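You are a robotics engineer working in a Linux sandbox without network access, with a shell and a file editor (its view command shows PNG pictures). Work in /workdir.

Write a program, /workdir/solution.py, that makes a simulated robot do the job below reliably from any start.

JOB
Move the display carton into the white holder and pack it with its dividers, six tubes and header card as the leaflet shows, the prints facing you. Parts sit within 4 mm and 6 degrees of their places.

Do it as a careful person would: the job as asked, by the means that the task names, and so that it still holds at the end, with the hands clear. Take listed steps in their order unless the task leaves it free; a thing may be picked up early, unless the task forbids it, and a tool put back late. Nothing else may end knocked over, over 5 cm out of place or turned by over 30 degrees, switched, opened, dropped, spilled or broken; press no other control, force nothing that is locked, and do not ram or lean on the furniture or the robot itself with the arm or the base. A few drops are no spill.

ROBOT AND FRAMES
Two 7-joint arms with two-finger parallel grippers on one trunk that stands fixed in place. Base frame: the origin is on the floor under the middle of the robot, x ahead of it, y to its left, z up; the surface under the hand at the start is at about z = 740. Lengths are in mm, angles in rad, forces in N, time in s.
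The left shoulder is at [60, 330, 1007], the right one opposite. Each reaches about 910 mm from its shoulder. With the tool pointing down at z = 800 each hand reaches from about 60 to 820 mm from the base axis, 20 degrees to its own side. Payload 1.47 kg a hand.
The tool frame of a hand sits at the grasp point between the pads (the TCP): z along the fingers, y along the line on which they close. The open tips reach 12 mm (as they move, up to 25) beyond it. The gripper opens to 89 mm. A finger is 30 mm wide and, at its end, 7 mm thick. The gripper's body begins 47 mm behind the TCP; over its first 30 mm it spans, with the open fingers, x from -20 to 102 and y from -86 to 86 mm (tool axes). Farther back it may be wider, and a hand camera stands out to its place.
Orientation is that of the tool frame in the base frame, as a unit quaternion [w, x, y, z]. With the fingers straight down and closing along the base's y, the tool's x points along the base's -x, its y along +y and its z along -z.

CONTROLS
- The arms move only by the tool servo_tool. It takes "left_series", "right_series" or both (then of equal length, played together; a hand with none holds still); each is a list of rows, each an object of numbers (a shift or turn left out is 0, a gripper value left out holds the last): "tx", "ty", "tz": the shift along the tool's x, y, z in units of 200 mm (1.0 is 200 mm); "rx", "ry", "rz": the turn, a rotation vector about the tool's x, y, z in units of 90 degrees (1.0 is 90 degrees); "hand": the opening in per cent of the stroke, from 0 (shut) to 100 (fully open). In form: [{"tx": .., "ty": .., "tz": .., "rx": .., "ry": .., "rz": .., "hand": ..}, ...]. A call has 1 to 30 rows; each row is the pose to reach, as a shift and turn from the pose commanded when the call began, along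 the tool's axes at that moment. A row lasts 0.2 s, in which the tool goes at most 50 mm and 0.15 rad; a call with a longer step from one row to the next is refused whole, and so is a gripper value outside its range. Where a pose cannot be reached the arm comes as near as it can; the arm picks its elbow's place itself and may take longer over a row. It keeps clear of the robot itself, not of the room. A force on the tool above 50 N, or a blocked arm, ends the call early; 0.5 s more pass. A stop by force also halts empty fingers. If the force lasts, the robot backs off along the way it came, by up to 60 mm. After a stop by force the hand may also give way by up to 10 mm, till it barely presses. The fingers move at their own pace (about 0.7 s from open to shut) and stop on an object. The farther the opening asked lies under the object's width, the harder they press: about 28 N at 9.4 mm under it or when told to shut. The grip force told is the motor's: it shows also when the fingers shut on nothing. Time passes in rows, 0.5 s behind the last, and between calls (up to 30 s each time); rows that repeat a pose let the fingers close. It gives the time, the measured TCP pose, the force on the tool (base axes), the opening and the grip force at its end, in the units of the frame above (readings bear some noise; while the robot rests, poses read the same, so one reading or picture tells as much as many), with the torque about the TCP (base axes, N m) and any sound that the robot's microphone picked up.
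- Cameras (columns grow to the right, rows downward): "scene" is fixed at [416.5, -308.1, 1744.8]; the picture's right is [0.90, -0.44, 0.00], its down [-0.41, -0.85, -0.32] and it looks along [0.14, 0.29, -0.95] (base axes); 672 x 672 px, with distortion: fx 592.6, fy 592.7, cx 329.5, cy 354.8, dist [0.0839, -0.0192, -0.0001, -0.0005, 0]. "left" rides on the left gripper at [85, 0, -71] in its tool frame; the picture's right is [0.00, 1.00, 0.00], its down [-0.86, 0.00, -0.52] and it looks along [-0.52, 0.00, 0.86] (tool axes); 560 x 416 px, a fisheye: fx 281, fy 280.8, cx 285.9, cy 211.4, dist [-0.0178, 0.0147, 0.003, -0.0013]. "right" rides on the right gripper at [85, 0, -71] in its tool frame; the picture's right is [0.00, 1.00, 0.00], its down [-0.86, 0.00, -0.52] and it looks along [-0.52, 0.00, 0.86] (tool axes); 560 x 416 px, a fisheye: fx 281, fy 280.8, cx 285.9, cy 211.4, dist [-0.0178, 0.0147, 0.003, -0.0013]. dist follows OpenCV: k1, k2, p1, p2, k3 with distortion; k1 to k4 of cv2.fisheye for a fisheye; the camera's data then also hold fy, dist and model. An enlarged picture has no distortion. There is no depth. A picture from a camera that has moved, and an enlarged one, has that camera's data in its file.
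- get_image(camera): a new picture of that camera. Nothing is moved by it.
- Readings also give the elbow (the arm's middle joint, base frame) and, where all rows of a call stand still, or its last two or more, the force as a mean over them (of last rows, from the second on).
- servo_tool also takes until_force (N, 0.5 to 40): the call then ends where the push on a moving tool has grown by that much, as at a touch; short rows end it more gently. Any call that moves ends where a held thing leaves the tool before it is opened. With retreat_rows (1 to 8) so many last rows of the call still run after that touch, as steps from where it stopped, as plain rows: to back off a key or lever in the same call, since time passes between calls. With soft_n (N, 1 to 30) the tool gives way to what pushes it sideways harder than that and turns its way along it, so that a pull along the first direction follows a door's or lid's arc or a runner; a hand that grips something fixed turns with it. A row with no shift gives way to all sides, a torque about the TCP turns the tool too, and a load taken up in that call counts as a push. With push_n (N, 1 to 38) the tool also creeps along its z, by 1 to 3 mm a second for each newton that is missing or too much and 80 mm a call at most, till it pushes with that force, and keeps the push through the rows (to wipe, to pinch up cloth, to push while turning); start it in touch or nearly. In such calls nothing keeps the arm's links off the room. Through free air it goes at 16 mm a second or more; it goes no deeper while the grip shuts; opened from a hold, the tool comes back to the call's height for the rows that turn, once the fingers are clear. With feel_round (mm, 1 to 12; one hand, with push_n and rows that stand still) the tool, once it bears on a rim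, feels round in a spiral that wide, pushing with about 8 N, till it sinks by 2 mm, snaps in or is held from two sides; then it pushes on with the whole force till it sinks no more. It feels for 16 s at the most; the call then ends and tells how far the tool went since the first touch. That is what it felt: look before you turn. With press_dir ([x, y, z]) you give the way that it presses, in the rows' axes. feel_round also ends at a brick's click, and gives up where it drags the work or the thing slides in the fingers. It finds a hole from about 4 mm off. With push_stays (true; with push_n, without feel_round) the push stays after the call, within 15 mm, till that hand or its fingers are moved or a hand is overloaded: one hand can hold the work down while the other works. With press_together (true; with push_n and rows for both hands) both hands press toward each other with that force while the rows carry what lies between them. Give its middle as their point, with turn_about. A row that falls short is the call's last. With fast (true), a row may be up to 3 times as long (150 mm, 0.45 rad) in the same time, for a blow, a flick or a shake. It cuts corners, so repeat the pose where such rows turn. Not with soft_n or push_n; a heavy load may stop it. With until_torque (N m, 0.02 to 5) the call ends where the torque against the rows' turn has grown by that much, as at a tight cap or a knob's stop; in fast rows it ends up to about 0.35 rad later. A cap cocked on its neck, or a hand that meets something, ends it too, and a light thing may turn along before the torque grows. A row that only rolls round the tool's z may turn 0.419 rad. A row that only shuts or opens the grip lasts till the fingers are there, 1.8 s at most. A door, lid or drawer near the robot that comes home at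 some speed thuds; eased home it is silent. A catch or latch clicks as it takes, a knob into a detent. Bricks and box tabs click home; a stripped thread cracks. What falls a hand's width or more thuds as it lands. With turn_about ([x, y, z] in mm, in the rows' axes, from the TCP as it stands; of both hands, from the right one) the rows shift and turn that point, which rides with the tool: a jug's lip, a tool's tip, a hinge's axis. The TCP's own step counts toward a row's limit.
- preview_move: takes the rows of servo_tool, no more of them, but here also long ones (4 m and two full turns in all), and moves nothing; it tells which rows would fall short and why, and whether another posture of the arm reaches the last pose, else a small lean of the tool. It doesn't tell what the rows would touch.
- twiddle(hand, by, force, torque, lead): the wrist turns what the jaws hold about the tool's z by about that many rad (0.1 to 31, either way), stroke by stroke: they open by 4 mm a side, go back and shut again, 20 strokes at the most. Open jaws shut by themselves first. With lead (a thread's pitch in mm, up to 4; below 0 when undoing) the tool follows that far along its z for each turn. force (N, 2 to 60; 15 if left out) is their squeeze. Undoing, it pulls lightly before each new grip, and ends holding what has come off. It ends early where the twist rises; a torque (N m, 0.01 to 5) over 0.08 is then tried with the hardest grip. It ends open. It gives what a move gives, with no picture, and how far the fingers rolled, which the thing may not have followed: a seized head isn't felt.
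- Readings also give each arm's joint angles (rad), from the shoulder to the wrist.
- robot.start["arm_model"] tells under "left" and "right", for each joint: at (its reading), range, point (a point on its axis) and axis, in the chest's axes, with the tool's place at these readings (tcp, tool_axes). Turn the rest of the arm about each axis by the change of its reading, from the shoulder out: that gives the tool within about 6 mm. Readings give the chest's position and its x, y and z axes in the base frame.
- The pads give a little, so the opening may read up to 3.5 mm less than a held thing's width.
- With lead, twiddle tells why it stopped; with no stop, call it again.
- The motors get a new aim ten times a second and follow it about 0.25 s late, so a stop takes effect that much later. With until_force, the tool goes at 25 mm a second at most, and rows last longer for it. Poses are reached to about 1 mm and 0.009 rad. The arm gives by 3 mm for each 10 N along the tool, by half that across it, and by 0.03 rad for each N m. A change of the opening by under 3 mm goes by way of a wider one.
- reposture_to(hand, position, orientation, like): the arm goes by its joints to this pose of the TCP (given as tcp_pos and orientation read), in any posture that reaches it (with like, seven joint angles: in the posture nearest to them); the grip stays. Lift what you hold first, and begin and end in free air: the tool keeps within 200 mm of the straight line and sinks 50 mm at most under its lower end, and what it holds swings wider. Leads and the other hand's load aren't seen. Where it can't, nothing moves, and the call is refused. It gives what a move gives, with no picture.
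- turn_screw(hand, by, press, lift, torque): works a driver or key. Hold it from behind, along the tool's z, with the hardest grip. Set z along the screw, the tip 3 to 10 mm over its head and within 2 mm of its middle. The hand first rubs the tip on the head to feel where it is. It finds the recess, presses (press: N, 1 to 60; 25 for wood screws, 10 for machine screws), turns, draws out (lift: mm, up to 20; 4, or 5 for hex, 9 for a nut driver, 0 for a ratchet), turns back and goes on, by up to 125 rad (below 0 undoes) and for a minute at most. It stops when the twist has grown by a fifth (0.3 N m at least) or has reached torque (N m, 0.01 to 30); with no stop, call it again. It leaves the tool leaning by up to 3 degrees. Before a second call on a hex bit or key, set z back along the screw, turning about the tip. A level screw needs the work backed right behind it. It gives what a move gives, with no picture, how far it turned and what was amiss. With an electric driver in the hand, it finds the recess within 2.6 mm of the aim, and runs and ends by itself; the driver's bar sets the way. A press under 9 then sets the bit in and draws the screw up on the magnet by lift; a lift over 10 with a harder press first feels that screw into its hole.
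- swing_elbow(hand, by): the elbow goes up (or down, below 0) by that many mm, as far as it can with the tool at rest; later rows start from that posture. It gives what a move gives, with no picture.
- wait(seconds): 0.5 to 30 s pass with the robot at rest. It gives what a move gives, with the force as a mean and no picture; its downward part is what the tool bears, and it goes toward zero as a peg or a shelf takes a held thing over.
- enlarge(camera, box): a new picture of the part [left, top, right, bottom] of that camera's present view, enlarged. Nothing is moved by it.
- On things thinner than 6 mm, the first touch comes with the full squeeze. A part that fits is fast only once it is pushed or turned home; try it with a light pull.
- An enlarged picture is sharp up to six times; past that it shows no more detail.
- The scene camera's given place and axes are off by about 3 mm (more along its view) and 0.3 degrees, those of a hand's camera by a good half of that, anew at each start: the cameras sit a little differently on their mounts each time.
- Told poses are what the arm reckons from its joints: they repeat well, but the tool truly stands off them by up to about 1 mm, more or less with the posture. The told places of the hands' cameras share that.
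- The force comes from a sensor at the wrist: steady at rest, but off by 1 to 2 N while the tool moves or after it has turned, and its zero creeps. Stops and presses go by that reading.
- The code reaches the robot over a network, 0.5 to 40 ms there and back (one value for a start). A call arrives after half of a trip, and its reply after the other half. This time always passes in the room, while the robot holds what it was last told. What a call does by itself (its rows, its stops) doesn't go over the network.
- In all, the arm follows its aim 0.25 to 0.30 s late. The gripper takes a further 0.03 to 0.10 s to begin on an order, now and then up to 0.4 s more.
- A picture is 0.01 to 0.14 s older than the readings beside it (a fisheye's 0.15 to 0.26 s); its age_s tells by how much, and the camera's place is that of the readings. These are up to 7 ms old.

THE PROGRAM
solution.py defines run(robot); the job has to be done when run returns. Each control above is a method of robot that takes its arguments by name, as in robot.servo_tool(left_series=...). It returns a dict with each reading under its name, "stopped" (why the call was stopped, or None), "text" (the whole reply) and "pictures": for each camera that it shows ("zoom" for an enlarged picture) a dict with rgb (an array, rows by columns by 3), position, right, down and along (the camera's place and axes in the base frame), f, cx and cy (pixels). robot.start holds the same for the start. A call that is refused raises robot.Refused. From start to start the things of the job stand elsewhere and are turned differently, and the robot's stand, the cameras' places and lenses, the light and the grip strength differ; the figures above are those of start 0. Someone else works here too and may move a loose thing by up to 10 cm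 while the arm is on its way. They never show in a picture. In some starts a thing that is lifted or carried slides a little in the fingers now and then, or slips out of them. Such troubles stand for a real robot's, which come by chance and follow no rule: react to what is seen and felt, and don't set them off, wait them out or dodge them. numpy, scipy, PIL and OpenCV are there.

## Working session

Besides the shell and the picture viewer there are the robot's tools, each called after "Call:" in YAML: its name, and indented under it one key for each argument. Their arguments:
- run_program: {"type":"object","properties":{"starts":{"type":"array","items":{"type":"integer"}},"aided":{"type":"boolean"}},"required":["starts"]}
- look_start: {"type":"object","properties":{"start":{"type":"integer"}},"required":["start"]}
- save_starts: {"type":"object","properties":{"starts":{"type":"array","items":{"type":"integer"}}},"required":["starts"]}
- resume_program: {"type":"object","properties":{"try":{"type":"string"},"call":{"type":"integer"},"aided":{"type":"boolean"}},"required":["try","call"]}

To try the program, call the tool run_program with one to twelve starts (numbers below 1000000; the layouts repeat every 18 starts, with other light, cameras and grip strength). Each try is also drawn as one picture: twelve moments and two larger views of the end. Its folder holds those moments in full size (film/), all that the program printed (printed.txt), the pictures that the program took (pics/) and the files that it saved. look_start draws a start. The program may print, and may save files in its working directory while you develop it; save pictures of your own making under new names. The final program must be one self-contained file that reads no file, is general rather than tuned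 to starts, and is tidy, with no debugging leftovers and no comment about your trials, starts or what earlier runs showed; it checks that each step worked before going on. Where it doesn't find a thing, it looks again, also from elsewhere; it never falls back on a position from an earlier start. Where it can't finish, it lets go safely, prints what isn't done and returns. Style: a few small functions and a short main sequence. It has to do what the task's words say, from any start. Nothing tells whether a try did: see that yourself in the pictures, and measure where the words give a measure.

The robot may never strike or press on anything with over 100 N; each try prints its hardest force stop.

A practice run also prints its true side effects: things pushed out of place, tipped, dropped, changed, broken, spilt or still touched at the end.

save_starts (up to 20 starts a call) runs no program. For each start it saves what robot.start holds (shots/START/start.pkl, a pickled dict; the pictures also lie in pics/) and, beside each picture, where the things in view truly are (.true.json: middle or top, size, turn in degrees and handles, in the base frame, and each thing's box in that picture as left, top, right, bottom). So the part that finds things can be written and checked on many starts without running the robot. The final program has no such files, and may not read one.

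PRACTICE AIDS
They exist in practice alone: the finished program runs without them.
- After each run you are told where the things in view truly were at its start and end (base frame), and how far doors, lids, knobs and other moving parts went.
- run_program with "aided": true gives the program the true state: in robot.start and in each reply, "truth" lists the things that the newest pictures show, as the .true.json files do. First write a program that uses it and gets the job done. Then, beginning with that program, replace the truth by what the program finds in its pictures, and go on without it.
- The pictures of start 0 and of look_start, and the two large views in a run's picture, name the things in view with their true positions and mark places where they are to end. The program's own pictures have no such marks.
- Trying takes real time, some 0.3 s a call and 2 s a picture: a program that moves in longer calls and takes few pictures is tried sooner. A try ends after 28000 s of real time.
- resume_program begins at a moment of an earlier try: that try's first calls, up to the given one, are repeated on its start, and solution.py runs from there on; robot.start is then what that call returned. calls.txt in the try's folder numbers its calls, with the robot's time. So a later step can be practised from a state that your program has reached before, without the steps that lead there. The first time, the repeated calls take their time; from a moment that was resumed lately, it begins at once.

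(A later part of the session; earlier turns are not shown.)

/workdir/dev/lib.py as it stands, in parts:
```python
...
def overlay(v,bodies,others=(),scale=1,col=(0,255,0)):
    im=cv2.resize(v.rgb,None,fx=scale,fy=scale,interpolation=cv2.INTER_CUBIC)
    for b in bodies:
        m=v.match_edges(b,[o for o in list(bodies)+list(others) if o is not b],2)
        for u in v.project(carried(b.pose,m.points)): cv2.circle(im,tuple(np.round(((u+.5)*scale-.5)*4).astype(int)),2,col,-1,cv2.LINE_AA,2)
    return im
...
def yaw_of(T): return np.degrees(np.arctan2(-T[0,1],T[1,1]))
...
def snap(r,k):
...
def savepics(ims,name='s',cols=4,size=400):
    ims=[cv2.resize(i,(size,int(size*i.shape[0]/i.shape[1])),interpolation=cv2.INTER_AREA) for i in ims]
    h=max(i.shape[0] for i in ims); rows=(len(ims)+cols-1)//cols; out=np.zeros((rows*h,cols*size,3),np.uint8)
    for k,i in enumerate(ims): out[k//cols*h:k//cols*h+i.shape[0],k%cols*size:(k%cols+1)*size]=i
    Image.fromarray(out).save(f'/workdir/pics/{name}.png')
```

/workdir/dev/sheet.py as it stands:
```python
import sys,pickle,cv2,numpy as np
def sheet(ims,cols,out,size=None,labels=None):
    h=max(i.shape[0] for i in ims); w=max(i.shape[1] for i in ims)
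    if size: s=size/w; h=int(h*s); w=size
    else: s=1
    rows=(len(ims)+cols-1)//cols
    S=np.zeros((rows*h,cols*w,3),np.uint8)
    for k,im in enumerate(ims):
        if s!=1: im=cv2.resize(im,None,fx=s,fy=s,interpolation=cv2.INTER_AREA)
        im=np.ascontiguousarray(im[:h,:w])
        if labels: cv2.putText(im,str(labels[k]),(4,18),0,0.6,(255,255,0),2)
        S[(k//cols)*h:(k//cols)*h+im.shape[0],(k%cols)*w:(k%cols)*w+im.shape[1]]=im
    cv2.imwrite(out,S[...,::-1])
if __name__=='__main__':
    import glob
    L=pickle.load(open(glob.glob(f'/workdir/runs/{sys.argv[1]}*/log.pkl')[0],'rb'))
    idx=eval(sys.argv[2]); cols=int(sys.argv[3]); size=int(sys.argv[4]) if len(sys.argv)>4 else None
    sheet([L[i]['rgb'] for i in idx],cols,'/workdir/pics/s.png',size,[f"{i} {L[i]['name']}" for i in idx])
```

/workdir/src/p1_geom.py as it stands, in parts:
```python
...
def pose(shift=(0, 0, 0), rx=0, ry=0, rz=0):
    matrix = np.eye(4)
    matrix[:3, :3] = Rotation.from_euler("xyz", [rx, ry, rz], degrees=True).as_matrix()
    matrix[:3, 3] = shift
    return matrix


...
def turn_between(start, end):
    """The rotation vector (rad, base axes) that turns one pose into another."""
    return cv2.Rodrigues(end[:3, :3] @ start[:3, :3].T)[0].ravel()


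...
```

Call:
run_program:
  starts: [311,320,314,318,319,322,313,321,306,307,316,312]
  aided: true

```text
start 311: the program ran to its end; ended at 1435 s after 833 calls; force stops 0; side effects: none; picture: runs/026_start311/film.png
truly, at the start (base frame, mm): display carton middle [355.0, 185.0, 773.0], turned 65.0 degrees; long divider middle [700.0, 320.0, 770.0], turned -90.0 degrees; short divider middle [648.0, 366.0, 770.0], turned -90.0 degrees; short divider middle [648.0, 274.0, 770.0], turned -90.0 degrees; display tube middle [454.0, -36.0, 799.0], turned -23.0 degrees; display tube middle [668.0, -333.0, 805.0], turned 25.0 degrees; display tube middle [674.0, 76.0, 805.0], turned 95.0 degrees; display tube middle [470.0, -145.0, 799.0], turned 34.0 degrees; display tube middle [470.0, 46.0, 799.0], turned -60.0 degrees; display tube middle [726.0, -54.0, 799.0], turned 180.0 degrees; header card middle [753.0, 320.0, 831.0], turned -90.0 degrees
truly, at the end (base frame, mm): display carton middle [608.0, 50.0, 779.0], turned -90.0 degrees; long divider middle [606.0, 49.0, 773.0], turned -90.0 degrees; short divider middle [606.0, 25.0, 773.0], turned -180.0 degrees; short divider middle [606.0, 74.0, 773.0], turned 0.0 degrees; display tube middle [626.0, 99.0, 808.0], turned 90.0 degrees; display tube middle [586.0, 99.0, 808.0], turned 90.0 degrees; display tube middle [626.0, 50.0, 808.0], turned -90.0 degrees; display tube middle [586.0, 51.0, 808.0], turned 90.0 degrees; display tube middle [585.0, 1.0, 808.0], turned -90.0 degrees; display tube middle [626.0, 2.0, 808.0], turned -90.0 degrees; header card middle [651.0, 50.0, 834.0], turned -90.0 degrees
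short divider: the cream tube slipped out
The display is packed.

start 320: the program ran to its end; ended at 1483 s after 870 calls; force stops 0; side effects: none; picture: runs/026_start320/film.png
truly, at the start (base frame, mm): display carton middle [502.0, 342.0, 773.0], turned 66.0 degrees; long divider middle [750.0, 270.0, 770.0], turned -90.0 degrees; short divider middle [698.0, 316.0, 770.0], turned -90.0 degrees; short divider middle [698.0, 224.0, 770.0], turned -90.0 degrees; display tube middle [634.0, -200.0, 805.0], turned -124.0 degrees; display tube middle [818.0, 4.0, 799.0], turned -51.0 degrees; display tube middle [672.0, -169.0, 767.0], turned -163.0 degrees; display tube middle [776.0, -376.0, 799.0], turned -5.0 degrees; display tube middle [730.0, -104.0, 805.0], turned -8.0 degrees; display tube middle [501.0, -15.0, 799.0], turned 59.0 degrees; header card middle [803.0, 270.0, 831.0], turned -90.0 degrees
truly, at the end (base frame, mm): display carton middle [657.0, -1.0, 779.0], turned -90.0 degrees; long divider middle [654.0, -1.0, 773.0], turned -90.0 degrees; short divider middle [655.0, -25.0, 773.0], turned 0.0 degrees; short divider middle [654.0, 23.0, 773.0], turned 0.0 degrees; display tube middle [634.0, 48.0, 808.0], turned -90.0 degrees; display tube middle [675.0, 47.0, 808.0], turned 90.0 degrees; display tube middle [676.0, -1.0, 808.0], turned 90.0 degrees; display tube middle [634.0, -1.0, 808.0], turned -90.0 degrees; display tube middle [675.0, -49.0, 808.0], turned 89.0 degrees; display tube middle [635.0, -50.0, 808.0], turned 90.0 degrees; header card middle [699.0, 0.0, 834.0], turned -90.0 degrees
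The display is packed.

start 314: the program ran to its end; ended at 784 s after 441 calls; force stops 0; side effects: none; picture: runs/026_start314/film.png
truly, at the start (base frame, mm): display carton middle [463.0, 79.0, 773.0], turned 52.0 degrees; long divider middle [700.0, 120.0, 770.0], turned -90.0 degrees; short divider middle [648.0, 166.0, 770.0], turned -90.0 degrees; short divider middle [648.0, 74.0, 770.0], turned -90.0 degrees; display tube middle [404.0, -158.0, 799.0], turned -173.0 degrees; display tube middle [528.0, -410.0, 799.0], turned 127.0 degrees; display tube middle [588.0, -83.0, 805.0], turned 118.0 degrees; display tube middle [641.0, -583.0, 799.0], turned -179.0 degrees; display tube middle [608.0, -216.0, 805.0], turned -148.0 degrees; display tube middle [733.0, -190.0, 799.0], turned 122.0 degrees; header card middle [753.0, 120.0, 831.0], turned -90.0 degrees
truly, at the end (base frame, mm): display carton middle [608.0, -150.0, 779.0], turned -90.0 degrees; long divider middle [606.0, -150.0, 773.0], turned 90.0 degrees; short divider middle [606.0, -175.0, 773.0], turned -1.0 degrees; short divider middle [606.0, -125.0, 773.0], turned 180.0 degrees; display tube middle [627.0, -101.0, 808.0], turned -90.0 degrees; display tube middle [586.0, -101.0, 808.0], turned -90.0 degrees; display tube middle [626.0, -150.0, 808.0], turned -90.0 degrees; display tube middle [586.0, -150.0, 808.0], turned -90.0 degrees; display tube middle [626.0, -199.0, 808.0], turned -91.0 degrees; display tube middle [586.0, -199.0, 808.0], turned -90.0 degrees; header card middle [650.0, -151.0, 834.0], turned -90.0 degrees
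The display is packed.

start 318: the program ran to its end; ended at 762 s after 442 calls; force stops 0; side effects: none; picture: runs/026_start318/film.png
truly, at the start (base frame, mm): display carton middle [444.0, 168.0, 773.0], turned -148.0 degrees; long divider middle [700.0, 120.0, 770.0], turned -90.0 degrees; short divider middle [648.0, 166.0, 770.0], turned -90.0 degrees; short divider middle [648.0, 74.0, 770.0], turned -90.0 degrees; display tube middle [655.0, -142.0, 805.0], turned 4.0 degrees; display tube middle [745.0, -378.0, 799.0], turned -97.0 degrees; display tube middle [590.0, -112.0, 805.0], turned 141.0 degrees; display tube middle [600.0, -217.0, 805.0], turned -47.0 degrees; display tube middle [489.0, -447.0, 799.0], turned -20.0 degrees; display tube middle [472.0, -326.0, 799.0], turned -117.0 degrees; header card middle [753.0, 120.0, 831.0], turned -90.0 degrees
truly, at the end (base frame, mm): display carton middle [608.0, -150.0, 779.0], turned -90.0 degrees; long divider middle [606.0, -150.0, 773.0], turned -90.0 degrees; short divider middle [606.0, -174.0, 773.0], turned 0.0 degrees; short divider middle [606.0, -125.0, 773.0], turned -180.0 degrees; display tube middle [627.0, -100.0, 808.0], turned 90.0 degrees; display tube middle [585.0, -101.0, 808.0], turned -90.0 degrees; display tube middle [627.0, -150.0, 808.0], turned -90.0 degrees; display tube middle [585.0, -149.0, 808.0], turned -90.0 degrees; display tube middle [627.0, -199.0, 808.0], turned 90.0 degrees; display tube middle [586.0, -199.0, 808.0], turned -90.0 degrees; header card middle [648.0, -148.0, 834.0], turned -90.0 degrees
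The display is packed.

start 319: the program ran to its end; ended at 686 s after 403 calls; force stops 0; side effects: none; picture: runs/026_start319/film.png
truly, at the start (base frame, mm): display carton middle [459.0, 73.0, 773.0], turned -12.0 degrees; long divider middle [700.0, 120.0, 770.0], turned -90.0 degrees; short divider middle [648.0, 166.0, 770.0], turned -90.0 degrees; short divider middle [648.0, 74.0, 770.0], turned -90.0 degrees; display tube middle [736.0, -159.0, 799.0], turned 13.0 degrees; display tube middle [677.0, -250.0, 805.0], turned -155.0 degrees; display tube middle [489.0, -392.0, 799.0], turned -11.0 degrees; display tube middle [656.0, -584.0, 799.0], turned 97.0 degrees; display tube middle [785.0, -425.0, 799.0], turned 10.0 degrees; display tube middle [613.0, -112.0, 805.0], turned -34.0 degrees; header card middle [753.0, 120.0, 831.0], turned -90.0 degrees
truly, at the end (base frame, mm): display carton middle [607.0, -150.0, 779.0], turned -90.0 degrees; long divider middle [606.0, -150.0, 773.0], turned -90.0 degrees; short divider middle [606.0, -174.0, 773.0], turned 0.0 degrees; short divider middle [605.0, -125.0, 773.0], turned -180.0 degrees; display tube middle [586.0, -101.0, 808.0], turned 91.0 degrees; display tube middle [626.0, -101.0, 808.0], turned -90.0 degrees; display tube middle [626.0, -151.0, 808.0], turned 90.0 degrees; display tube middle [585.0, -150.0, 808.0], turned -90.0 degrees; display tube middle [585.0, -199.0, 808.0], turned 90.0 degrees; display tube middle [625.0, -198.0, 808.0], turned 90.0 degrees; header card middle [650.0, -150.0, 834.0], turned -90.0 degrees
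The display is packed.

start 322: the program ran to its end; ended at 3967 s after 2094 calls; force stops 0; side effects: none; picture: runs/026_start322/film.png
truly, at the start (base frame, mm): display carton middle [470.0, 255.0, 773.0], turned -85.0 degrees; long divider middle [700.0, 170.0, 770.0], turned -90.0 degrees; short divider middle [648.0, 216.0, 770.0], turned -90.0 degrees; short divider middle [648.0, 124.0, 770.0], turned -90.0 degrees; display tube middle [426.0, -153.0, 799.0], turned -62.0 degrees; display tube middle [475.0, -383.0, 799.0], turned 165.0 degrees; display tube middle [748.0, -330.0, 799.0], turned -174.0 degrees; display tube middle [658.0, -130.0, 805.0], turned 120.0 degrees; display tube middle [381.0, -422.0, 799.0], turned -64.0 degrees; display tube middle [739.0, -219.0, 799.0], turned 38.0 degrees; header card middle [753.0, 170.0, 831.0], turned -90.0 degrees
truly, at the end (base frame, mm): display carton middle [606.0, -99.0, 779.0], turned -90.0 degrees; long divider middle [605.0, -99.0, 773.0], turned -90.0 degrees; short divider middle [604.0, -124.0, 773.0], turned 0.0 degrees; short divider middle [604.0, -75.0, 773.0], turned 0.0 degrees; display tube middle [587.0, -54.0, 808.0], turned 90.0 degrees; display tube middle [625.0, -49.0, 808.0], turned -91.0 degrees; display tube middle [585.0, -99.0, 808.0], turned -90.0 degrees; display tube middle [627.0, -101.0, 808.0], turned -90.0 degrees; display tube middle [628.0, -152.0, 808.0], turned -91.0 degrees; display tube middle [584.0, -148.0, 808.0], turned 90.0 degrees; header card middle [649.0, -82.0, 855.0], turned -91.0 degrees
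green tube: no way to get at the green tube
pink tube: the pink tube is not where it was put
header card: the header card does not go in
header card: the header card does not go in
header card: the header card does not go in
header card: the header card does not go in
header card: the header card does not go in
header card: the header card does not go in
header card: the header card does not go in
header card: the header card does not go in
header card: the header card does not go in
header card: the header card does not go in
header card: the header card does not go in
header card: the header card does not go in
header card: the header card does not go in
header card: the header card does not go in
header card: the header card does not go in
header card: the header card does not go in
Not done: header card

start 313: the program ran to its end; ended at 909 s after 533 calls; force stops 0; side effects: none; picture: runs/026_start313/film.png
truly, at the start (base frame, mm): display carton middle [486.0, 142.0, 773.0], turned 153.0 degrees; long divider middle [700.0, 220.0, 770.0], turned -90.0 degrees; short divider middle [648.0, 266.0, 770.0], turned -90.0 degrees; short divider middle [648.0, 174.0, 770.0], turned -90.0 degrees; display tube middle [774.0, -109.0, 749.0], turned -87.0 degrees; display tube middle [486.0, -91.0, 799.0], turned -3.0 degrees; display tube middle [767.0, -364.0, 749.0], turned 91.0 degrees; display tube middle [485.0, -326.0, 749.0], turned 77.0 degrees; display tube middle [571.0, -84.0, 805.0], turned -4.0 degrees; display tube middle [467.0, -382.0, 799.0], turned -30.0 degrees; header card middle [753.0, 220.0, 831.0], turned -90.0 degrees
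truly, at the end (base frame, mm): display carton middle [608.0, -49.0, 779.0], turned -90.0 degrees; long divider middle [606.0, -49.0, 773.0], turned -90.0 degrees; short divider middle [606.0, -25.0, 773.0], turned 180.0 degrees; short divider middle [606.0, -74.0, 773.0], turned 0.0 degrees; display tube middle [586.0, 0.0, 808.0], turned 90.0 degrees; display tube middle [628.0, -2.0, 808.0], turned 89.0 degrees; display tube middle [626.0, -49.0, 808.0], turned 90.0 degrees; display tube middle [586.0, -49.0, 808.0], turned -90.0 degrees; display tube middle [587.0, -99.0, 808.0], turned 90.0 degrees; display tube middle [627.0, -98.0, 808.0], turned 90.0 degrees; header card middle [652.0, -49.0, 834.0], turned -90.0 degrees
short divider: stopped in row 8 (left hand): the held thing left the tool; the commanded pose is now the measured one
green tube: stopped in row 10 (right hand): the held thing left the tool; the commanded pose is now the measured one
The display is packed.

start 321: the program ran to its end; ended at 761 s after 452 calls; force stops 0; side effects: none; picture: runs/026_start321/film.png
truly, at the start (base frame, mm): display carton middle [534.0, 382.0, 773.0], turned -147.0 degrees; long divider middle [750.0, 270.0, 770.0], turned -90.0 degrees; short divider middle [698.0, 316.0, 770.0], turned -90.0 degrees; short divider middle [698.0, 224.0, 770.0], turned -90.0 degrees; display tube middle [598.0, 194.0, 749.0], turned -172.0 degrees; display tube middle [780.0, -11.0, 799.0], turned 12.0 degrees; display tube middle [545.0, -89.0, 799.0], turned 32.0 degrees; display tube middle [657.0, -101.0, 768.0], turned -151.0 degrees; display tube middle [663.0, -470.0, 749.0], turned 4.0 degrees; display tube middle [500.0, -293.0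, 799.0], turned -73.0 degrees; header card middle [803.0, 270.0, 831.0], turned -90.0 degrees
truly, at the end (base frame, mm): display carton middle [656.0, -1.0, 779.0], turned -90.0 degrees; long divider middle [655.0, -1.0, 773.0], turned -90.0 degrees; short divider middle [655.0, -26.0, 773.0], turned -1.0 degrees; short divider middle [654.0, 24.0, 773.0], turned 0.0 degrees; display tube middle [635.0, 48.0, 808.0], turned 90.0 degrees; display tube middle [676.0, 48.0, 808.0], turned 90.0 degrees; display tube middle [675.0, -1.0, 808.0], turned 90.0 degrees; display tube middle [633.0, -1.0, 808.0], turned 90.0 degrees; display tube middle [635.0, -50.0, 808.0], turned 90.0 degrees; display tube middle [675.0, -51.0, 808.0], turned 90.0 degrees; header card middle [700.0, -2.0, 834.0], turned -90.0 degrees
The display is packed.

start 306: the program ran to its end; ended at 716 s after 410 calls; force stops 0; side effects: none; picture: runs/026_start306/film.png
truly, at the start (base frame, mm): display carton middle [458.0, 72.0, 773.0], turned -53.0 degrees; long divider middle [700.0, 120.0, 770.0], turned -90.0 degrees; short divider middle [648.0, 166.0, 770.0], turned -90.0 degrees; short divider middle [648.0, 74.0, 770.0], turned -90.0 degrees; display tube middle [544.0, -122.0, 805.0], turned 43.0 degrees; display tube middle [472.0, -298.0, 799.0], turned 12.0 degrees; display tube middle [704.0, -107.0, 799.0], turned 40.0 degrees; display tube middle [741.0, -241.0, 799.0], turned -49.0 degrees; display tube middle [444.0, -76.0, 799.0], turned 179.0 degrees; display tube middle [561.0, -318.0, 767.0], turned 1.0 degrees; header card middle [753.0, 120.0, 831.0], turned -90.0 degrees
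truly, at the end (base frame, mm): display carton middle [608.0, -149.0, 779.0], turned -90.0 degrees; long divider middle [606.0, -149.0, 773.0], turned 90.0 degrees; short divider middle [606.0, -173.0, 773.0], turned 0.0 degrees; short divider middle [607.0, -124.0, 773.0], turned -180.0 degrees; display tube middle [586.0, -100.0, 808.0], turned 90.0 degrees; display tube middle [628.0, -101.0, 808.0], turned 90.0 degrees; display tube middle [626.0, -148.0, 808.0], turned 90.0 degrees; display tube middle [585.0, -149.0, 808.0], turned 90.0 degrees; display tube middle [628.0, -200.0, 808.0], turned -90.0 degrees; display tube middle [586.0, -198.0, 808.0], turned -90.0 degrees; header card middle [650.0, -148.0, 834.0], turned -90.0 degrees
The display is packed.

start 307: the program ran to its end; ended at 722 s after 405 calls; force stops 0; side effects: none; picture: runs/026_start307/film.png
truly, at the start (base frame, mm): display carton middle [467.0, 220.0, 773.0], turned 148.0 degrees; long divider middle [700.0, 170.0, 770.0], turned -90.0 degrees; short divider middle [648.0, 216.0, 770.0], turned -90.0 degrees; short divider middle [648.0, 124.0, 770.0], turned -90.0 degrees; display tube middle [530.0, -376.0, 799.0], turned -143.0 degrees; display tube middle [641.0, -93.0, 805.0], turned 85.0 degrees; display tube middle [397.0, -98.0, 799.0], turned 12.0 degrees; display tube middle [708.0, -165.0, 750.0], turned 4.0 degrees; display tube middle [774.0, -281.0, 799.0], turned 82.0 degrees; display tube middle [411.0, -379.0, 799.0], turned 34.0 degrees; header card middle [753.0, 170.0, 831.0], turned -90.0 degrees
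truly, at the end (base frame, mm): display carton middle [608.0, -100.0, 779.0], turned -90.0 degrees; long divider middle [606.0, -100.0, 773.0], turned -90.0 degrees; short divider middle [606.0, -124.0, 773.0], turned 0.0 degrees; short divider middle [606.0, -76.0, 773.0], turned 0.0 degrees; display tube middle [626.0, -50.0, 808.0], turned -90.0 degrees; display tube middle [586.0, -50.0, 808.0], turned 90.0 degrees; display tube middle [626.0, -99.0, 808.0], turned 90.0 degrees; display tube middle [586.0, -100.0, 808.0], turned 90.0 degrees; display tube middle [586.0, -149.0, 808.0], turned 90.0 degrees; display tube middle [627.0, -148.0, 808.0], turned 90.0 degrees; header card middle [649.0, -99.0, 834.0], turned -90.0 degrees
The display is packed.

start 316: the program ran to its end; ended at 794 s after 465 calls; force stops 0; side effects: none; picture: runs/026_start316/film.png
truly, at the start (base frame, mm): display carton middle [425.0, 144.0, 773.0], turned -146.0 degrees; long divider middle [700.0, 220.0, 770.0], turned -90.0 degrees; short divider middle [648.0, 266.0, 770.0], turned -90.0 degrees; short divider middle [648.0, 174.0, 770.0], turned -90.0 degrees; display tube middle [774.0, -122.0, 749.0], turned -8.0 degrees; display tube middle [776.0, -362.0, 799.0], turned 32.0 degrees; display tube middle [438.0, -51.0, 799.0], turned -145.0 degrees; display tube middle [562.0, -144.0, 805.0], turned -71.0 degrees; display tube middle [595.0, -42.0, 805.0], turned 36.0 degrees; display tube middle [652.0, -487.0, 799.0], turned -54.0 degrees; header card middle [753.0, 220.0, 831.0], turned -90.0 degrees
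truly, at the end (base frame, mm): display carton middle [608.0, -50.0, 779.0], turned -90.0 degrees; long divider middle [606.0, -50.0, 773.0], turned -90.0 degrees; short divider middle [605.0, -74.0, 773.0], turned 0.0 degrees; short divider middle [605.0, -26.0, 773.0], turned 0.0 degrees; display tube middle [586.0, 0.0, 808.0], turned 90.0 degrees; display tube middle [626.0, 0.0, 808.0], turned 90.0 degrees; display tube middle [626.0, -50.0, 808.0], turned -90.0 degrees; display tube middle [586.0, -49.0, 808.0], turned 90.0 degrees; display tube middle [627.0, -99.0, 808.0], turned 90.0 degrees; display tube middle [586.0, -99.0, 808.0], turned 90.0 degrees; header card middle [651.0, -49.0, 834.0], turned -90.0 degrees
carton: stopped in row 10 (right hand): the held thing left the tool; the commanded pose is now the measured one
The display is packed.

start 312: the program ran to its end; ended at 717 s after 426 calls; force stops 0; side effects: none; picture: runs/026_start312/film.png
truly, at the start (base frame, mm): display carton middle [444.0, 307.0, 773.0], turned 152.0 degrees; long divider middle [700.0, 270.0, 770.0], turned -90.0 degrees; short divider middle [648.0, 316.0, 770.0], turned -90.0 degrees; short divider middle [648.0, 224.0, 770.0], turned -90.0 degrees; display tube middle [443.0, 9.0, 799.0], turned -140.0 degrees; display tube middle [485.0, -293.0, 799.0], turned -111.0 degrees; display tube middle [539.0, 33.0, 805.0], turned -178.0 degrees; display tube middle [755.0, -247.0, 799.0], turned -126.0 degrees; display tube middle [744.0, -63.0, 749.0], turned -94.0 degrees; display tube middle [459.0, -71.0, 799.0], turned 59.0 degrees; header card middle [753.0, 270.0, 831.0], turned -90.0 degrees
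truly, at the end (base frame, mm): display carton middle [608.0, 0.0, 779.0], turned -90.0 degrees; long divider middle [606.0, 0.0, 773.0], turned -90.0 degrees; short divider middle [606.0, -24.0, 773.0], turned 0.0 degrees; short divider middle [606.0, 25.0, 773.0], turned 0.0 degrees; display tube middle [626.0, 49.0, 808.0], turned 90.0 degrees; display tube middle [585.0, 49.0, 808.0], turned -90.0 degrees; display tube middle [627.0, 0.0, 808.0], turned 91.0 degrees; display tube middle [586.0, -1.0, 808.0], turned -90.0 degrees; display tube middle [586.0, -49.0, 808.0], turned -90.0 degrees; display tube middle [626.0, -48.0, 808.0], turned 90.0 degrees; header card middle [649.0, 0.0, 834.0], turned -90.0 degrees
pink tube: stopped in row 10 (right hand): the held thing left the tool; the commanded pose is now the measured one
The display is packed.
```

```bash
cd /workdir/runs; grep END 026*/dbg.txt | cut -d/ -f1,2 | tr '\n' ';'; echo; grep -v -E "route|misfit [0-9]+ [0-9][0-9]+\.|LET GO" 026_start322/dbg.txt | sed -n '/PLAN 4->/,$p' | cut -c1-185 | head -120
```

```text
026_start306/dbg.txt:[410 716s] END wall 1889 cpu 310;026_start307/dbg.txt:[405 722s] END wall 1800 cpu 294;026_start311/dbg.txt:[833 1435s] END wall 2579 cpu 590;026_start312/dbg.txt:[426 717s] END wall 1741 cpu 279;026_start313/dbg.txt:[533 909s] END wall 1956 cpu 330;026_start314/dbg.txt:[441 784s] END wall 1903 cpu 344;026_start316/dbg.txt:[465 793s] END wall 1860 cpu 304;026_start318/dbg.txt:[442 762s] END wall 1924 cpu 320;026_start319/dbg.txt:[403 686s] END wall 1652 cpu 262;026_start320/dbg.txt:[870 1483s] END wall 2450 cpu 477;026_start321/dbg.txt:[452 761s] END wall 1873 cpu 302;026_start322/dbg.txt:[2094 3967s] END wall 7043 cpu 3392;
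[159 295s] PLAN 4->4 R cream tube c3 w10 [ 475.1 -383.7  740. ] y-104.6 t0.0  lean 0/0 cpu 2
[168 310s]    see#47 cream tube ok [1.4] [ 475.1 -382.9  740. ] y-105.6 t0.0 moved 0.8/1.0 ERR[0.1 0.1 0. ] y-0.6 t0.0
[174 318s]    grasp right gap 9.9 extra 0.1 F [0.0, 0.2, 0.1]
[182 329s]    see#48 cream tube ok [1.61] [627.6 -48.7 825. ] y-0.2 t0.2 moved 0.4/0.3 ERR[0.6 0.1 0. ] y-0.2 t0.2
[189 343s]    see#49 cream tube ok [1.62] [627.4 -49.1 748.7] y0.0 t0.1 moved 0.5/0.1 ERR[ 0.5 -0.1 -0.3] y0.0 t0.1
[189 343s]    misfit 4 0.11
[189 343s] PLAN 5->5 R green tube c6 w10 [362.8  21.7 739.9] y135.4 t0.0  lean 0/0 cpu 1
[193 349s]    see#50 green tube ok [1.31] [362.9  21.6 739.9] y135.4 t0.0 moved 0.2/0.0 ERR[ 0.9  1.6 -0.1] y1.4 t0.0
[199 358s]    grasp right gap 10.3 extra 0.3 F [0.3, 0.2, -0.2]
[208 369s]    see#51 green tube ok [1.42] [ 627.6 -100.7  825. ] y179.7 t0.2 moved 1.9/0.2 ERR[0.5 0.5 0. ] y-0.3 t0.2
[215 383s]    see#52 green tube ok [1.41] [627.7 -97.9 748.7] y-179.5 t0.0 moved 0.7/0.5 ERR[ 0.7  0.1 -0.3] y0.5 t0.0
[215 383s]    misfit 5 0.17
[215 383s] PLAN 6->6 R pink tube c7 w10 [ 380.9 -421.9  740. ] y-155.9 t0.0  lean 0/0 cpu 3
[220 393s]    see#53 pink tube ok [1.42] [ 382.1 -422.5  740. ] y-154.6 t0.0 moved 1.3/1.3 ERR[ 1.1 -0.5  0. ] y-0.6 t0.0
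[226 402s]    grasp right gap 10.3 extra 0.2 F [-0.2, 0.0, 0.1]
[236 416s]    see#54 pink tube ok [1.53] [ 627.4 -147.5  825.5] y-0.2 t0.4 moved 0.5/0.4 ERR[0.1 0.2 0.5] y-0.2 t0.4
[243 430s]    see#55 pink tube ok [1.46] [ 627.7 -146.6  748.7] y-0.1 t0.0 moved 0.8/0.0 ERR[ 0.7  0.3 -0.3] y-0.1 t0.0
[243 430s]    misfit 6 0.20
[243 430s] PLAN 7->7 R cream tube c15 w10 [ 426.2 -152.9  740. ] y26.3 t0.0  lean 0/0 cpu 2
[247 438s]    see#56 cream tube ok [1.52] [ 426.7 -152.8  740. ] y27.4 t0.0 moved 0.5/1.2 ERR[ 0.7  0.2 -0. ] y-0.6 t0.0
[253 447s]    grasp right gap 9.9 extra 0.3 F [0.2, -0.1, 0.2]
[260 459s]    see#57 cream tube ok [1.6] [586.6 -49.6 825. ] y179.9 t0.2 moved 0.4/0.2 ERR[0.6 0.6 1. ] y-0.1 t0.2
[267 473s]    see#58 cream tube ok [1.58] [586.4 -49.9 748.7] y-179.9 t0.0 moved 0.5/0.2 ERR[ 0.4  0.1 -0.3] y0.1 t0.0
[267 473s]    misfit 7 0.13
[267 473s] PLAN 8->8 R green tube c20 w10 [ 748.  -330.3  740. ] y95.7 t0.0  lean 10/10 cpu 1
[271 479s]    see#59 green tube ok [1.34] [ 748.8 -329.7  740. ] y95.6 t0.0 moved 1.0/0.1 ERR[0.8 0.3 0. ] y-0.4 t0.0
[277 488s]    grasp right gap 10.8 extra 0.3 F [0.0, 0.3, 0.5]
[286 499s]    see#60 green tube ok [1.36] [586.9 -98.  825.4] y179.8 t0.2 moved 0.5/0.4 ERR[0.6 1.  0.4] y-0.2 t0.2
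[293 513s]    see#61 green tube ok [1.36] [586.8 -98.2 748.7] y-180.0 t0.1 moved 0.6/0.1 ERR[ 0.9  0.7 -0.3] y0.0 t0.1
[293 513s]    misfit 8 0.16
[293 513s] PLAN 9->9 R pink tube c17 w10 [ 738.7 -219.8  740. ] y126.1 t0.0  lean 10/10 cpu 1
[297 519s]    see#62 pink tube ok [1.35] [ 738.9 -218.6  740. ] y127.5 t0.0 moved 1.3/1.5 ERR[-0.1  0.4  0. ] y-0.5 t0.0
[303 528s]    grasp right gap 10.8 extra 0.3 F [0.3, -0.2, 0.1]
[312 538s]    see#63 pink tube ok [1.44] [ 585.8 -146.6  824.9] y179.7 t0.3 moved 0.7/0.3 ERR[ 0.1  0.4 -0.1] y-0.3 t0.3
[319 553s]    see#64 pink tube ok [1.48] [ 586.7 -147.6  748.7] y179.8 t0.1 moved 0.6/0.1 ERR[ 0.7  0.4 -0.3] y-0.2 t0.1
[319 553s]    misfit 9 0.15
[319 553s] PLAN 10->10 L header card c59 w2 [752.9 169.3 745.2] y-0.1 t1.1  lean 30/30 cpu 4
[328 576s]    see#65 header card ok [1.78, 0.95, 0.98, 0.91] [753.2 169.9 745.1] y-0.1 t0.9 moved 0.5/0.2 ERR[ 1.5  0.1 -0.9] y-0.1 t-0.1
[334 584s]    grasp left gap 2.8 extra -0.3 F [-3.0, 0.3, 1.5]
[342 591s]    see#66 header card ok [1.86, 1.07, 1.17, 1.14] [650.6 -98.  824.6] y-0.5 t0.3 moved 0.8/0.4 ERR[ 0.7  0.4 -0.4] y-0.5 t0.3
[349 606s]    see#67 header card ok [1.75, 1.23, 1.53, 1.51] [651.3 -98.3 748.6] y-0.0 t0.1 moved 0.2/0.1 ERR[ 1.1  0.8 -0.4] y-0.0 t0.1
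[349 606s]    misfit 10 0.06
[367 628s]    see#68 short divider ok [1.43] [606.7 -74.1 748.7] y90.0 t0.1 moved 2.8/0.1 ERR[ 0.7  0.8 -0.3] y-0.0 t0.1
[367 628s]    misfit 2 0.60
[367 628s]    see#69 short divider ok [1.33] [ 606.4 -122.9  748.9] y89.7 t0.1 moved 2.7/0.0 ERR[ 0.4  1.  -0.1] y-0.3 t0.1
[367 628s]    misfit 3 0.65
[367 628s]    see#70 cream tube ok [1.37] [627.3 -48.8 748.7] y-0.7 t0.1 moved 2.4/0.8 ERR[ 0.4  0.2 -0.3] y-0.7 t0.1
[367 628s]    misfit 4 0.56
[367 628s]    see#71 green tube FAIL [0.96, 1.07, 1.04] [629.9 -97.6 748.7] y179.9 t0.1 moved 0.2/0.6 ERR[ 2.9  0.3 -0.3] y-0.1 t0.1
[367 628s]    misfit 5 0.17
[367 628s]    see#72 pink tube FAIL [0.97, 1.1, 1.07] [ 629.8 -146.1  748.7] y-1.6 t0.1 moved 0.5/1.5 ERR[ 2.8  0.9 -0.3] y-1.6 t0.1
[367 628s]    misfit 6 0.20
[367 628s]    see#73 cream tube ok [1.14, 1.27, 1.3] [586.5 -52.  748.8] y179.8 t0.2 moved 3.1/0.4 ERR[ 0.6 -2.  -0.2] y-0.2 t0.2
[367 628s]    misfit 7 0.86
[367 628s]    see#74 green tube ok [1.02, 1.13, 1.11] [ 586.9 -100.   748.6] y179.0 t0.2 moved 2.9/1.1 ERR[ 1.1 -1.2 -0.4] y-1.0 t0.2
[367 628s]    misfit 8 0.63
[367 628s]    see#75 pink tube ok [1.08, 1.22, 1.24] [ 587.  -149.1  748.8] y177.6 t0.0 moved 2.6/2.3 ERR[ 0.9 -1.1 -0.2] y-2.4 t0.0
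[367 628s]    misfit 9 0.62
[367 628s]    see#76 header card ok [1.44, 0.87, 1.2, 1.21] [651.  -98.6 748.7] y0.1 t0.1 moved 2.6/0.1 ERR[ 0.7  0.4 -0.3] y0.1 t0.1
[367 628s]    misfit 10 0.62
[367 628s] PLAN 5->None L header card c44 w2 [651.  -98.6 748.7] y0.1 t0.1 -> [701.4 170.  745.3] y-0.1 t0.3 lean 16/15 cpu 11
[373 666s]    see#77 header card ok [1.56, 1.1, 1.42, 1.38] [651.2 -99.7 750.6] y0.2 t0.2 moved 2.4/0.2 ERR[ 0.8 -1.   1.6] y0.2 t0.2
[379 677s]    grasp left gap 2.3 extra 0.6 F [-1.8, -0.3, 0.0]
[387 687s]    see#78 header card ok [1.84, 0.99, 1.11, 1.14] [703.1 171.5 779.1] y-0.1 t0.8 moved 3.4/0.5 ERR[ 1.7  0.7 -0.9] y-0.1 t-0.2
[394 698s]    see#79 header card ok [1.84, 1.03, 1.22, 1.19] [702.7 171.4 744.6] y-0.2 t0.2 moved 1.7/0.2 ERR[ 1.5  1.6 -1.4] y-0.2 t0.2
[394 698s] PLAN 5->None R pink tube c24 w10 [ 630.  -146.6  748.7] y-0.1 t0.0 -> [362.3 -99.1 739.9] y135.0 t0.0 lean 0/0 cpu 5
[403 718s]    see#80 pink tube FAIL [0.97, 0.94, 1.07] [ 629.9 -146.5  748.7] y0.3 t0.0 moved 0.1/0.4 ERR[ 2.9  0.4 -0.3] y0.3 t0.0
[406 726s]    low [('green tube', 0.36, 2224)]  []
[406 726s] SURVEY
[424 745s]    see#81 pink tube ok [1.06, 1.1, 1.06, 0.99] [ 630.1 -145.2  748.7] y177.1 t0.0 moved 989.3/177.1 ERR[ 3.1  1.8 -0.3] y-2.9 t0.0
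[424 745s] PLAN 5->None R pink tube c29 w10 [ 630.1 -145.2  748.7] y177.1 t0.0 -> [362.3 -99.1 739.9] y-0.0 t0.0 lean 0/0 cpu 3
[430 782s]    see#82 pink tube FAIL [0.98, 0.9, 0.92] [ 627.7 -143.3  748.7] y-179.9 t0.0 moved 3.0/3.1 ERR[ 0.7  3.7 -0.3] y0.1 t0.0
[433 789s]    low [('green tube', 0.38, 2227)]  []
[433 789s] SURVEY
[451 808s]    see#83 pink tube ok [1.03, 1.07, 1.07, 1.1] [ 630.1 -145.1  748.7] y177.5 t0.0 moved 989.2/177.5 ERR[ 3.1  1.9 -0.3] y-2.5 t0.0
[451 808s] PLAN 5->None R pink tube c33 w10 [ 630.1 -145.1  748.7] y177.5 t0.0 -> [362.3 -59.1 739.9] y135.0 t0.0 lean 10/10 cpu 4
[457 847s]    see#84 pink tube FAIL [0.98, 1.0, 1.13] [ 628.  -143.9  748.7] y180.0 t0.0 moved 2.4/2.5 ERR[ 1.   3.1 -0.3] y-0.0 t0.0
[460 854s] SURVEY
[478 873s]    see#85 pink tube ok [0.8, 1.1, 1.2, 1.13] [ 628.3 -146.8  751.1] y-0.6 t0.4 moved 990.0/0.7 ERR[0.9 0.1 2.1] y-0.6 t0.4
[478 873s] PLAN 5->None R pink tube c32 w10 [ 628.3 -146.8  751.1] y-0.6 t0.4 -> [362.3 -99.1 739.9] y135.0 t0.0 lean 10/10 cpu 5
[484 910s]    see#86 pink tube ok [1.14, 1.13, 0.97] [ 628.4 -143.4  751.1] y-0.4 t0.4 moved 3.4/0.3 ERR[1.  3.5 2.1] y-0.4 t0.4
[487 917s]    low [('green tube', 0.45, 1880), ('pink tube', 0.45, 2032)]  []
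[490 924s]    grasp right gap 9.9 extra -0.3 F [-0.1, -0.1, 0.2]
[499 935s]    see#87 pink tube ok [1.31, 1.36] [367.7 -96.1 815. ] y135.6 t1.2 moved 6.3/1.4 ERR[1.9 1.9 1. ] y0.6 t0.2
[503 940s]    see#88 pink tube ok [1.35] [361.7 -98.5 815.9] y134.8 t0.3 moved 0.4/0.3 ERR[2.5 2.2 1.9] y0.8 t0.3
[510 953s]    see#89 pink tube ok [1.29] [ 361.8 -100.2  739.9] y135.9 t0.0 moved 1.2/0.9 ERR[ 2.8  1.8 -0.1] y1.9 t0.0
[510 953s] PLAN 5->5 R green tube c25 w10 [630.  -97.7 748.7] y-179.5 t0.0  lean 0/0 cpu 1
[515 960s]    see#90 green tube FAIL [0.91, 0.89, 0.97] [627.8 -94.8 748.7] y-178.9 t0.0 moved 3.6/0.6 ERR[ 0.9  3.1 -0.3] y1.1 t0.0
[518 966s] SURVEY
[536 987s]    see#91 green tube FAIL [1.03, 1.07, 1.12, 1.0] [628.5 -98.4 748.8] y177.0 t0.0 moved 982.5/177.0 ERR[ 1.6 -0.4 -0.2] y-3.0 t0.0
[536 987s]    see#92 green tube FAIL [0.58, 0.59, 0.54, 1.02] [ 295.2 -777.4  740. ] y-107.5 t0.0 moved 1113.1/107.5 ERR[ -63.8 -675.4    0. ] y-61.5 t0.0
[536 987s]    see#93 green tube FAIL [0.65, 0.75, 0.76, 1.02] [ 216.8 -684.5  779.8] y-91.2 t23.2 moved 1067.4/95.2 ERR[-121.1 -592.4   35. ] y-45.2 t23.2
[542 1023s]    see#94 green tube FAIL [0.56, 0.61, 0.53, 1.11] [ 627.2 -100.6  750.1] y177.8 t1.4 moved 983.2/177.8 ERR[ 0.8 -1.3  1.1] y-2.2 t1.4
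[542 1023s]    see#95 green tube FAIL [0.65, 0.57, 0.54, 1.35] [ 282.7 -797.   740. ] y90.3 t0.0 moved 1123.7/90.3 ERR[ -76.3 -695.     0. ] y-43.7 t0.0
[542 1023s]    see#96 green tube FAIL [0.47, 0.62, 0.74, 0.03] [ 421.7 -818.   761.2] y19.6 t83.9 moved 1140.8/106.6 ERR[-223.  -669.1  -40.5] y19.6 t83.9
[547 1057s]    see#97 green tube FAIL [0.55, 0.53, 0.54, 0.96] [630.1 -94.5 750.9] y-179.7 t2.2 moved 984.1/179.7 ERR[1.7 1.7 1.9] y0.3 t2.2
[547 1057s]    see#98 green tube FAIL [0.56, 0.57, 0.54, 0.0] [ 274.9 -748.4  740. ] y94.1 t0.0 moved 1087.8/94.1 ERR[ -84.1 -646.4   -0. ] y-39.9 t0.0
[547 1057s]    see#99 green tube FAIL [0.58, 0.51, 0.5, 0.33] [ 320.7 -788.5  740. ] y-101.6 t0.0 moved 1127.9/101.6 ERR[ -38.3 -686.5    0. ] y-55.6 t0.0
[547 1057s] SURVEY
[564 1105s]    see#100 green tube FAIL [0.57, 0.53, 0.55, 0.99] [637.7 -89.1 751.9] y178.5 t7.6 moved 986.6/178.3 ERR[5.3 3.3 2.4] y-1.5 t7.6
[564 1105s]    see#101 green tube FAIL [0.56, 0.61, 0.56, 0.45] [ 292.2 -773.8  740. ] y-99.7 t0.0 moved 1109.9/99.7 ERR[ -66.8 -671.8    0. ] y-53.7 t0.0
[564 1105s]    see#102 green tube FAIL [0.52, 0.77, 0.79, 0.52] [ 217.8 -628.6  781.8] y-94.0 t20.8 moved 1028.0/95.4 ERR[-120.2 -526.1   37.9] y-48.0 t20.8
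[570 1141s]    see#103 green tube FAIL [0.65, 0.57, 0.54, 1.1] [628.8 -99.5 750.9] y178.4 t0.7 moved 984.0/178.4 ERR[ 1.2 -1.3  1.9] y-1.6 t0.7
[570 1141s]    see#104 green tube FAIL [0.58, 0.56, 0.53, 0.58] [ 278.9 -776.4  740. ] y89.1 t0.0 moved 1108.3/89.1 ERR[ -80.1 -674.4    0. ] y-44.9 t0.0
[570 1141s]    see#105 green tube FAIL [0.52, 0.6, 0.51, 0.59] [ 341.7 -768.5  740. ] y-95.9 t0.0 moved 1120.2/95.9 ERR[ -17.3 -666.5   -0. ] y-49.9 t0.0
[575 1176s]    see#106 green tube FAIL [0.6, 0.57, 0.54, 1.02] [627.4 -86.8 750.1] y179.1 t6.6 moved 982.2/179.1 ERR[0.7 4.4 0.7] y-0.9 t6.6
[575 1176s]    see#107 green tube FAIL [0.62, 0.6, 0.55, 0.75] [ 288.  -789.7  740. ] y-100.9 t0.0 moved 1119.9/100.9 ERR[ -71.  -687.7    0. ] y-54.9 t0.0
[575 1176s]    see#108 green tube FAIL [0.59, 0.56, 0.8, 0.67] [ 422.9 -816.7  762.3] y94.9 t83.8 moved 1138.5/114.5 ERR[-221.6 -664.3  -39.3] y-85.1 t83.8
[575 1176s] MISHAP no way to get at the green tube
[575 1176s] SURVEY
[592 1222s]    see#109 green tube ok [1.02, 1.12, 1.09, 1.0] [ 627.1 -101.   750. ] y177.7 t1.7 moved 983.2/177.7 ERR[ 0.9 -1.4  1. ] y-2.3 t1.7
[592 1222s] PLAN 5->5 R green tube c27 w10 [ 627.1 -101.   750. ] y177.7 t1.7  lean 2/0 cpu 1
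[598 1259s]    see#110 green tube FAIL [0.98, 0.9, 0.95] [626.5 -97.5 750. ] y-179.8 t1.7 moved 3.5/2.5 ERR[0.3 2.1 1. ] y0.2 t1.7
[601 1266s] SURVEY
[619 1286s]    see#111 green tube FAIL [0.6, 0.54, 0.57, 1.03] [ 628.5 -100.2  750.4] y-1.8 t1.2 moved 983.7/2.2 ERR[ 1.3 -1.   1.4] y-1.8 t1.2
[619 1286s]    see#112 green tube FAIL [0.69, 0.62, 0.56, 0.49] [ 291.5 -747.8  740. ] y93.2 t0.0 moved 1091.7/93.2 ERR[ -67.5 -645.8    0. ] y-40.8 t0.0
[619 1286s]    see#113 green tube FAIL [0.54, 0.56, 0.54, 0.74] [ 391.6 -803.6  756. ] y-139.9 t97.5 moved 1141.6/153.9 ERR[-239.2 -693.3  -59.7] y40.1 t97.5
[625 1322s]    see#114 green tube FAIL [0.56, 0.61, 0.65, 1.11] [628.1 -98.  750.9] y179.1 t0.5 moved 983.7/179.1 ERR[ 0.8 -0.5  1.9] y-0.9 t0.5
[625 1322s]    see#115 green tube FAIL [0.64, 0.56, 0.64, 0.48] [ 289.6 -747.7  740. ] y88.1 t0.0 moved 1091.1/88.1 ERR[ -69.4 -645.7   -0. ] y-45.9 t0.0
[625 1322s]    see#116 green tube FAIL [0.61, 0.56, 0.51, 1.07] [ 328.  -747.7  740. ] y-93.7 t0.0 moved 1102.0/93.7 ERR[ -31.  -645.7   -0. ] y-47.7 t0.0
```

```bash
cd /workdir/dev; export OMP_NUM_THREADS=1 OPENBLAS_NUM_THREADS=1
cat > t82.py <<'E'
exec(open('lib.py').read())
job,b,V,s=snap('026_start322',68)
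for t in job.things:
    if t.name in('holder','carton'): print(t.name,t.pose[:3,3],yaw_of(t.pose))
j2,_,_,_=snap('026_start322',67)
for t in j2.things:
    if t.name in('holder','carton'): print('before',t.name,t.pose[:3,3],yaw_of(t.pose))
for v in V: print(v.bend is None,(v.pose-v.tool0)[:3,3],np.degrees(turn_between(v.tool0,v.pose)))
ins=[t for t in job.things if t.name in('holder','carton')]
ims=[overlay(v,ins,[o for o in job.things if o not in ins])[60:-60,60:-60] for v in V if v.bend is None]
savepics(ims,cols=2,size=640)
E
python t82.py
```

```text
holder [607.29 -99.36 739.67] -0.062171805399904724
carton [610.99 -98.14 745.69] -0.043039442391781785
before holder [607.29 -99.36 739.67] -0.062171805399904724
before carton [608.71 -98.06 745.69] -0.008352621707778457
False [0. 0. 0.] [0. 0. 0.]
False [0. 0. 0.] [0. 0. 0.]
True [0.16 1.41 0.33] [ 0.08 -0.    0.09]
True [ 0.18 -0.04 -0.36] [ 0.02  0.03 -0.1 ]
False [0. 0. 0.] [0. 0. 0.]
False [0. 0. 0.] [0. 0. 0.]
True [ 1.46 -0.01  0.26] [ 0.04 -0.02  0.03]
True [ 1.53  0.43 -0.05] [-0.03 -0.07 -0.12]
```

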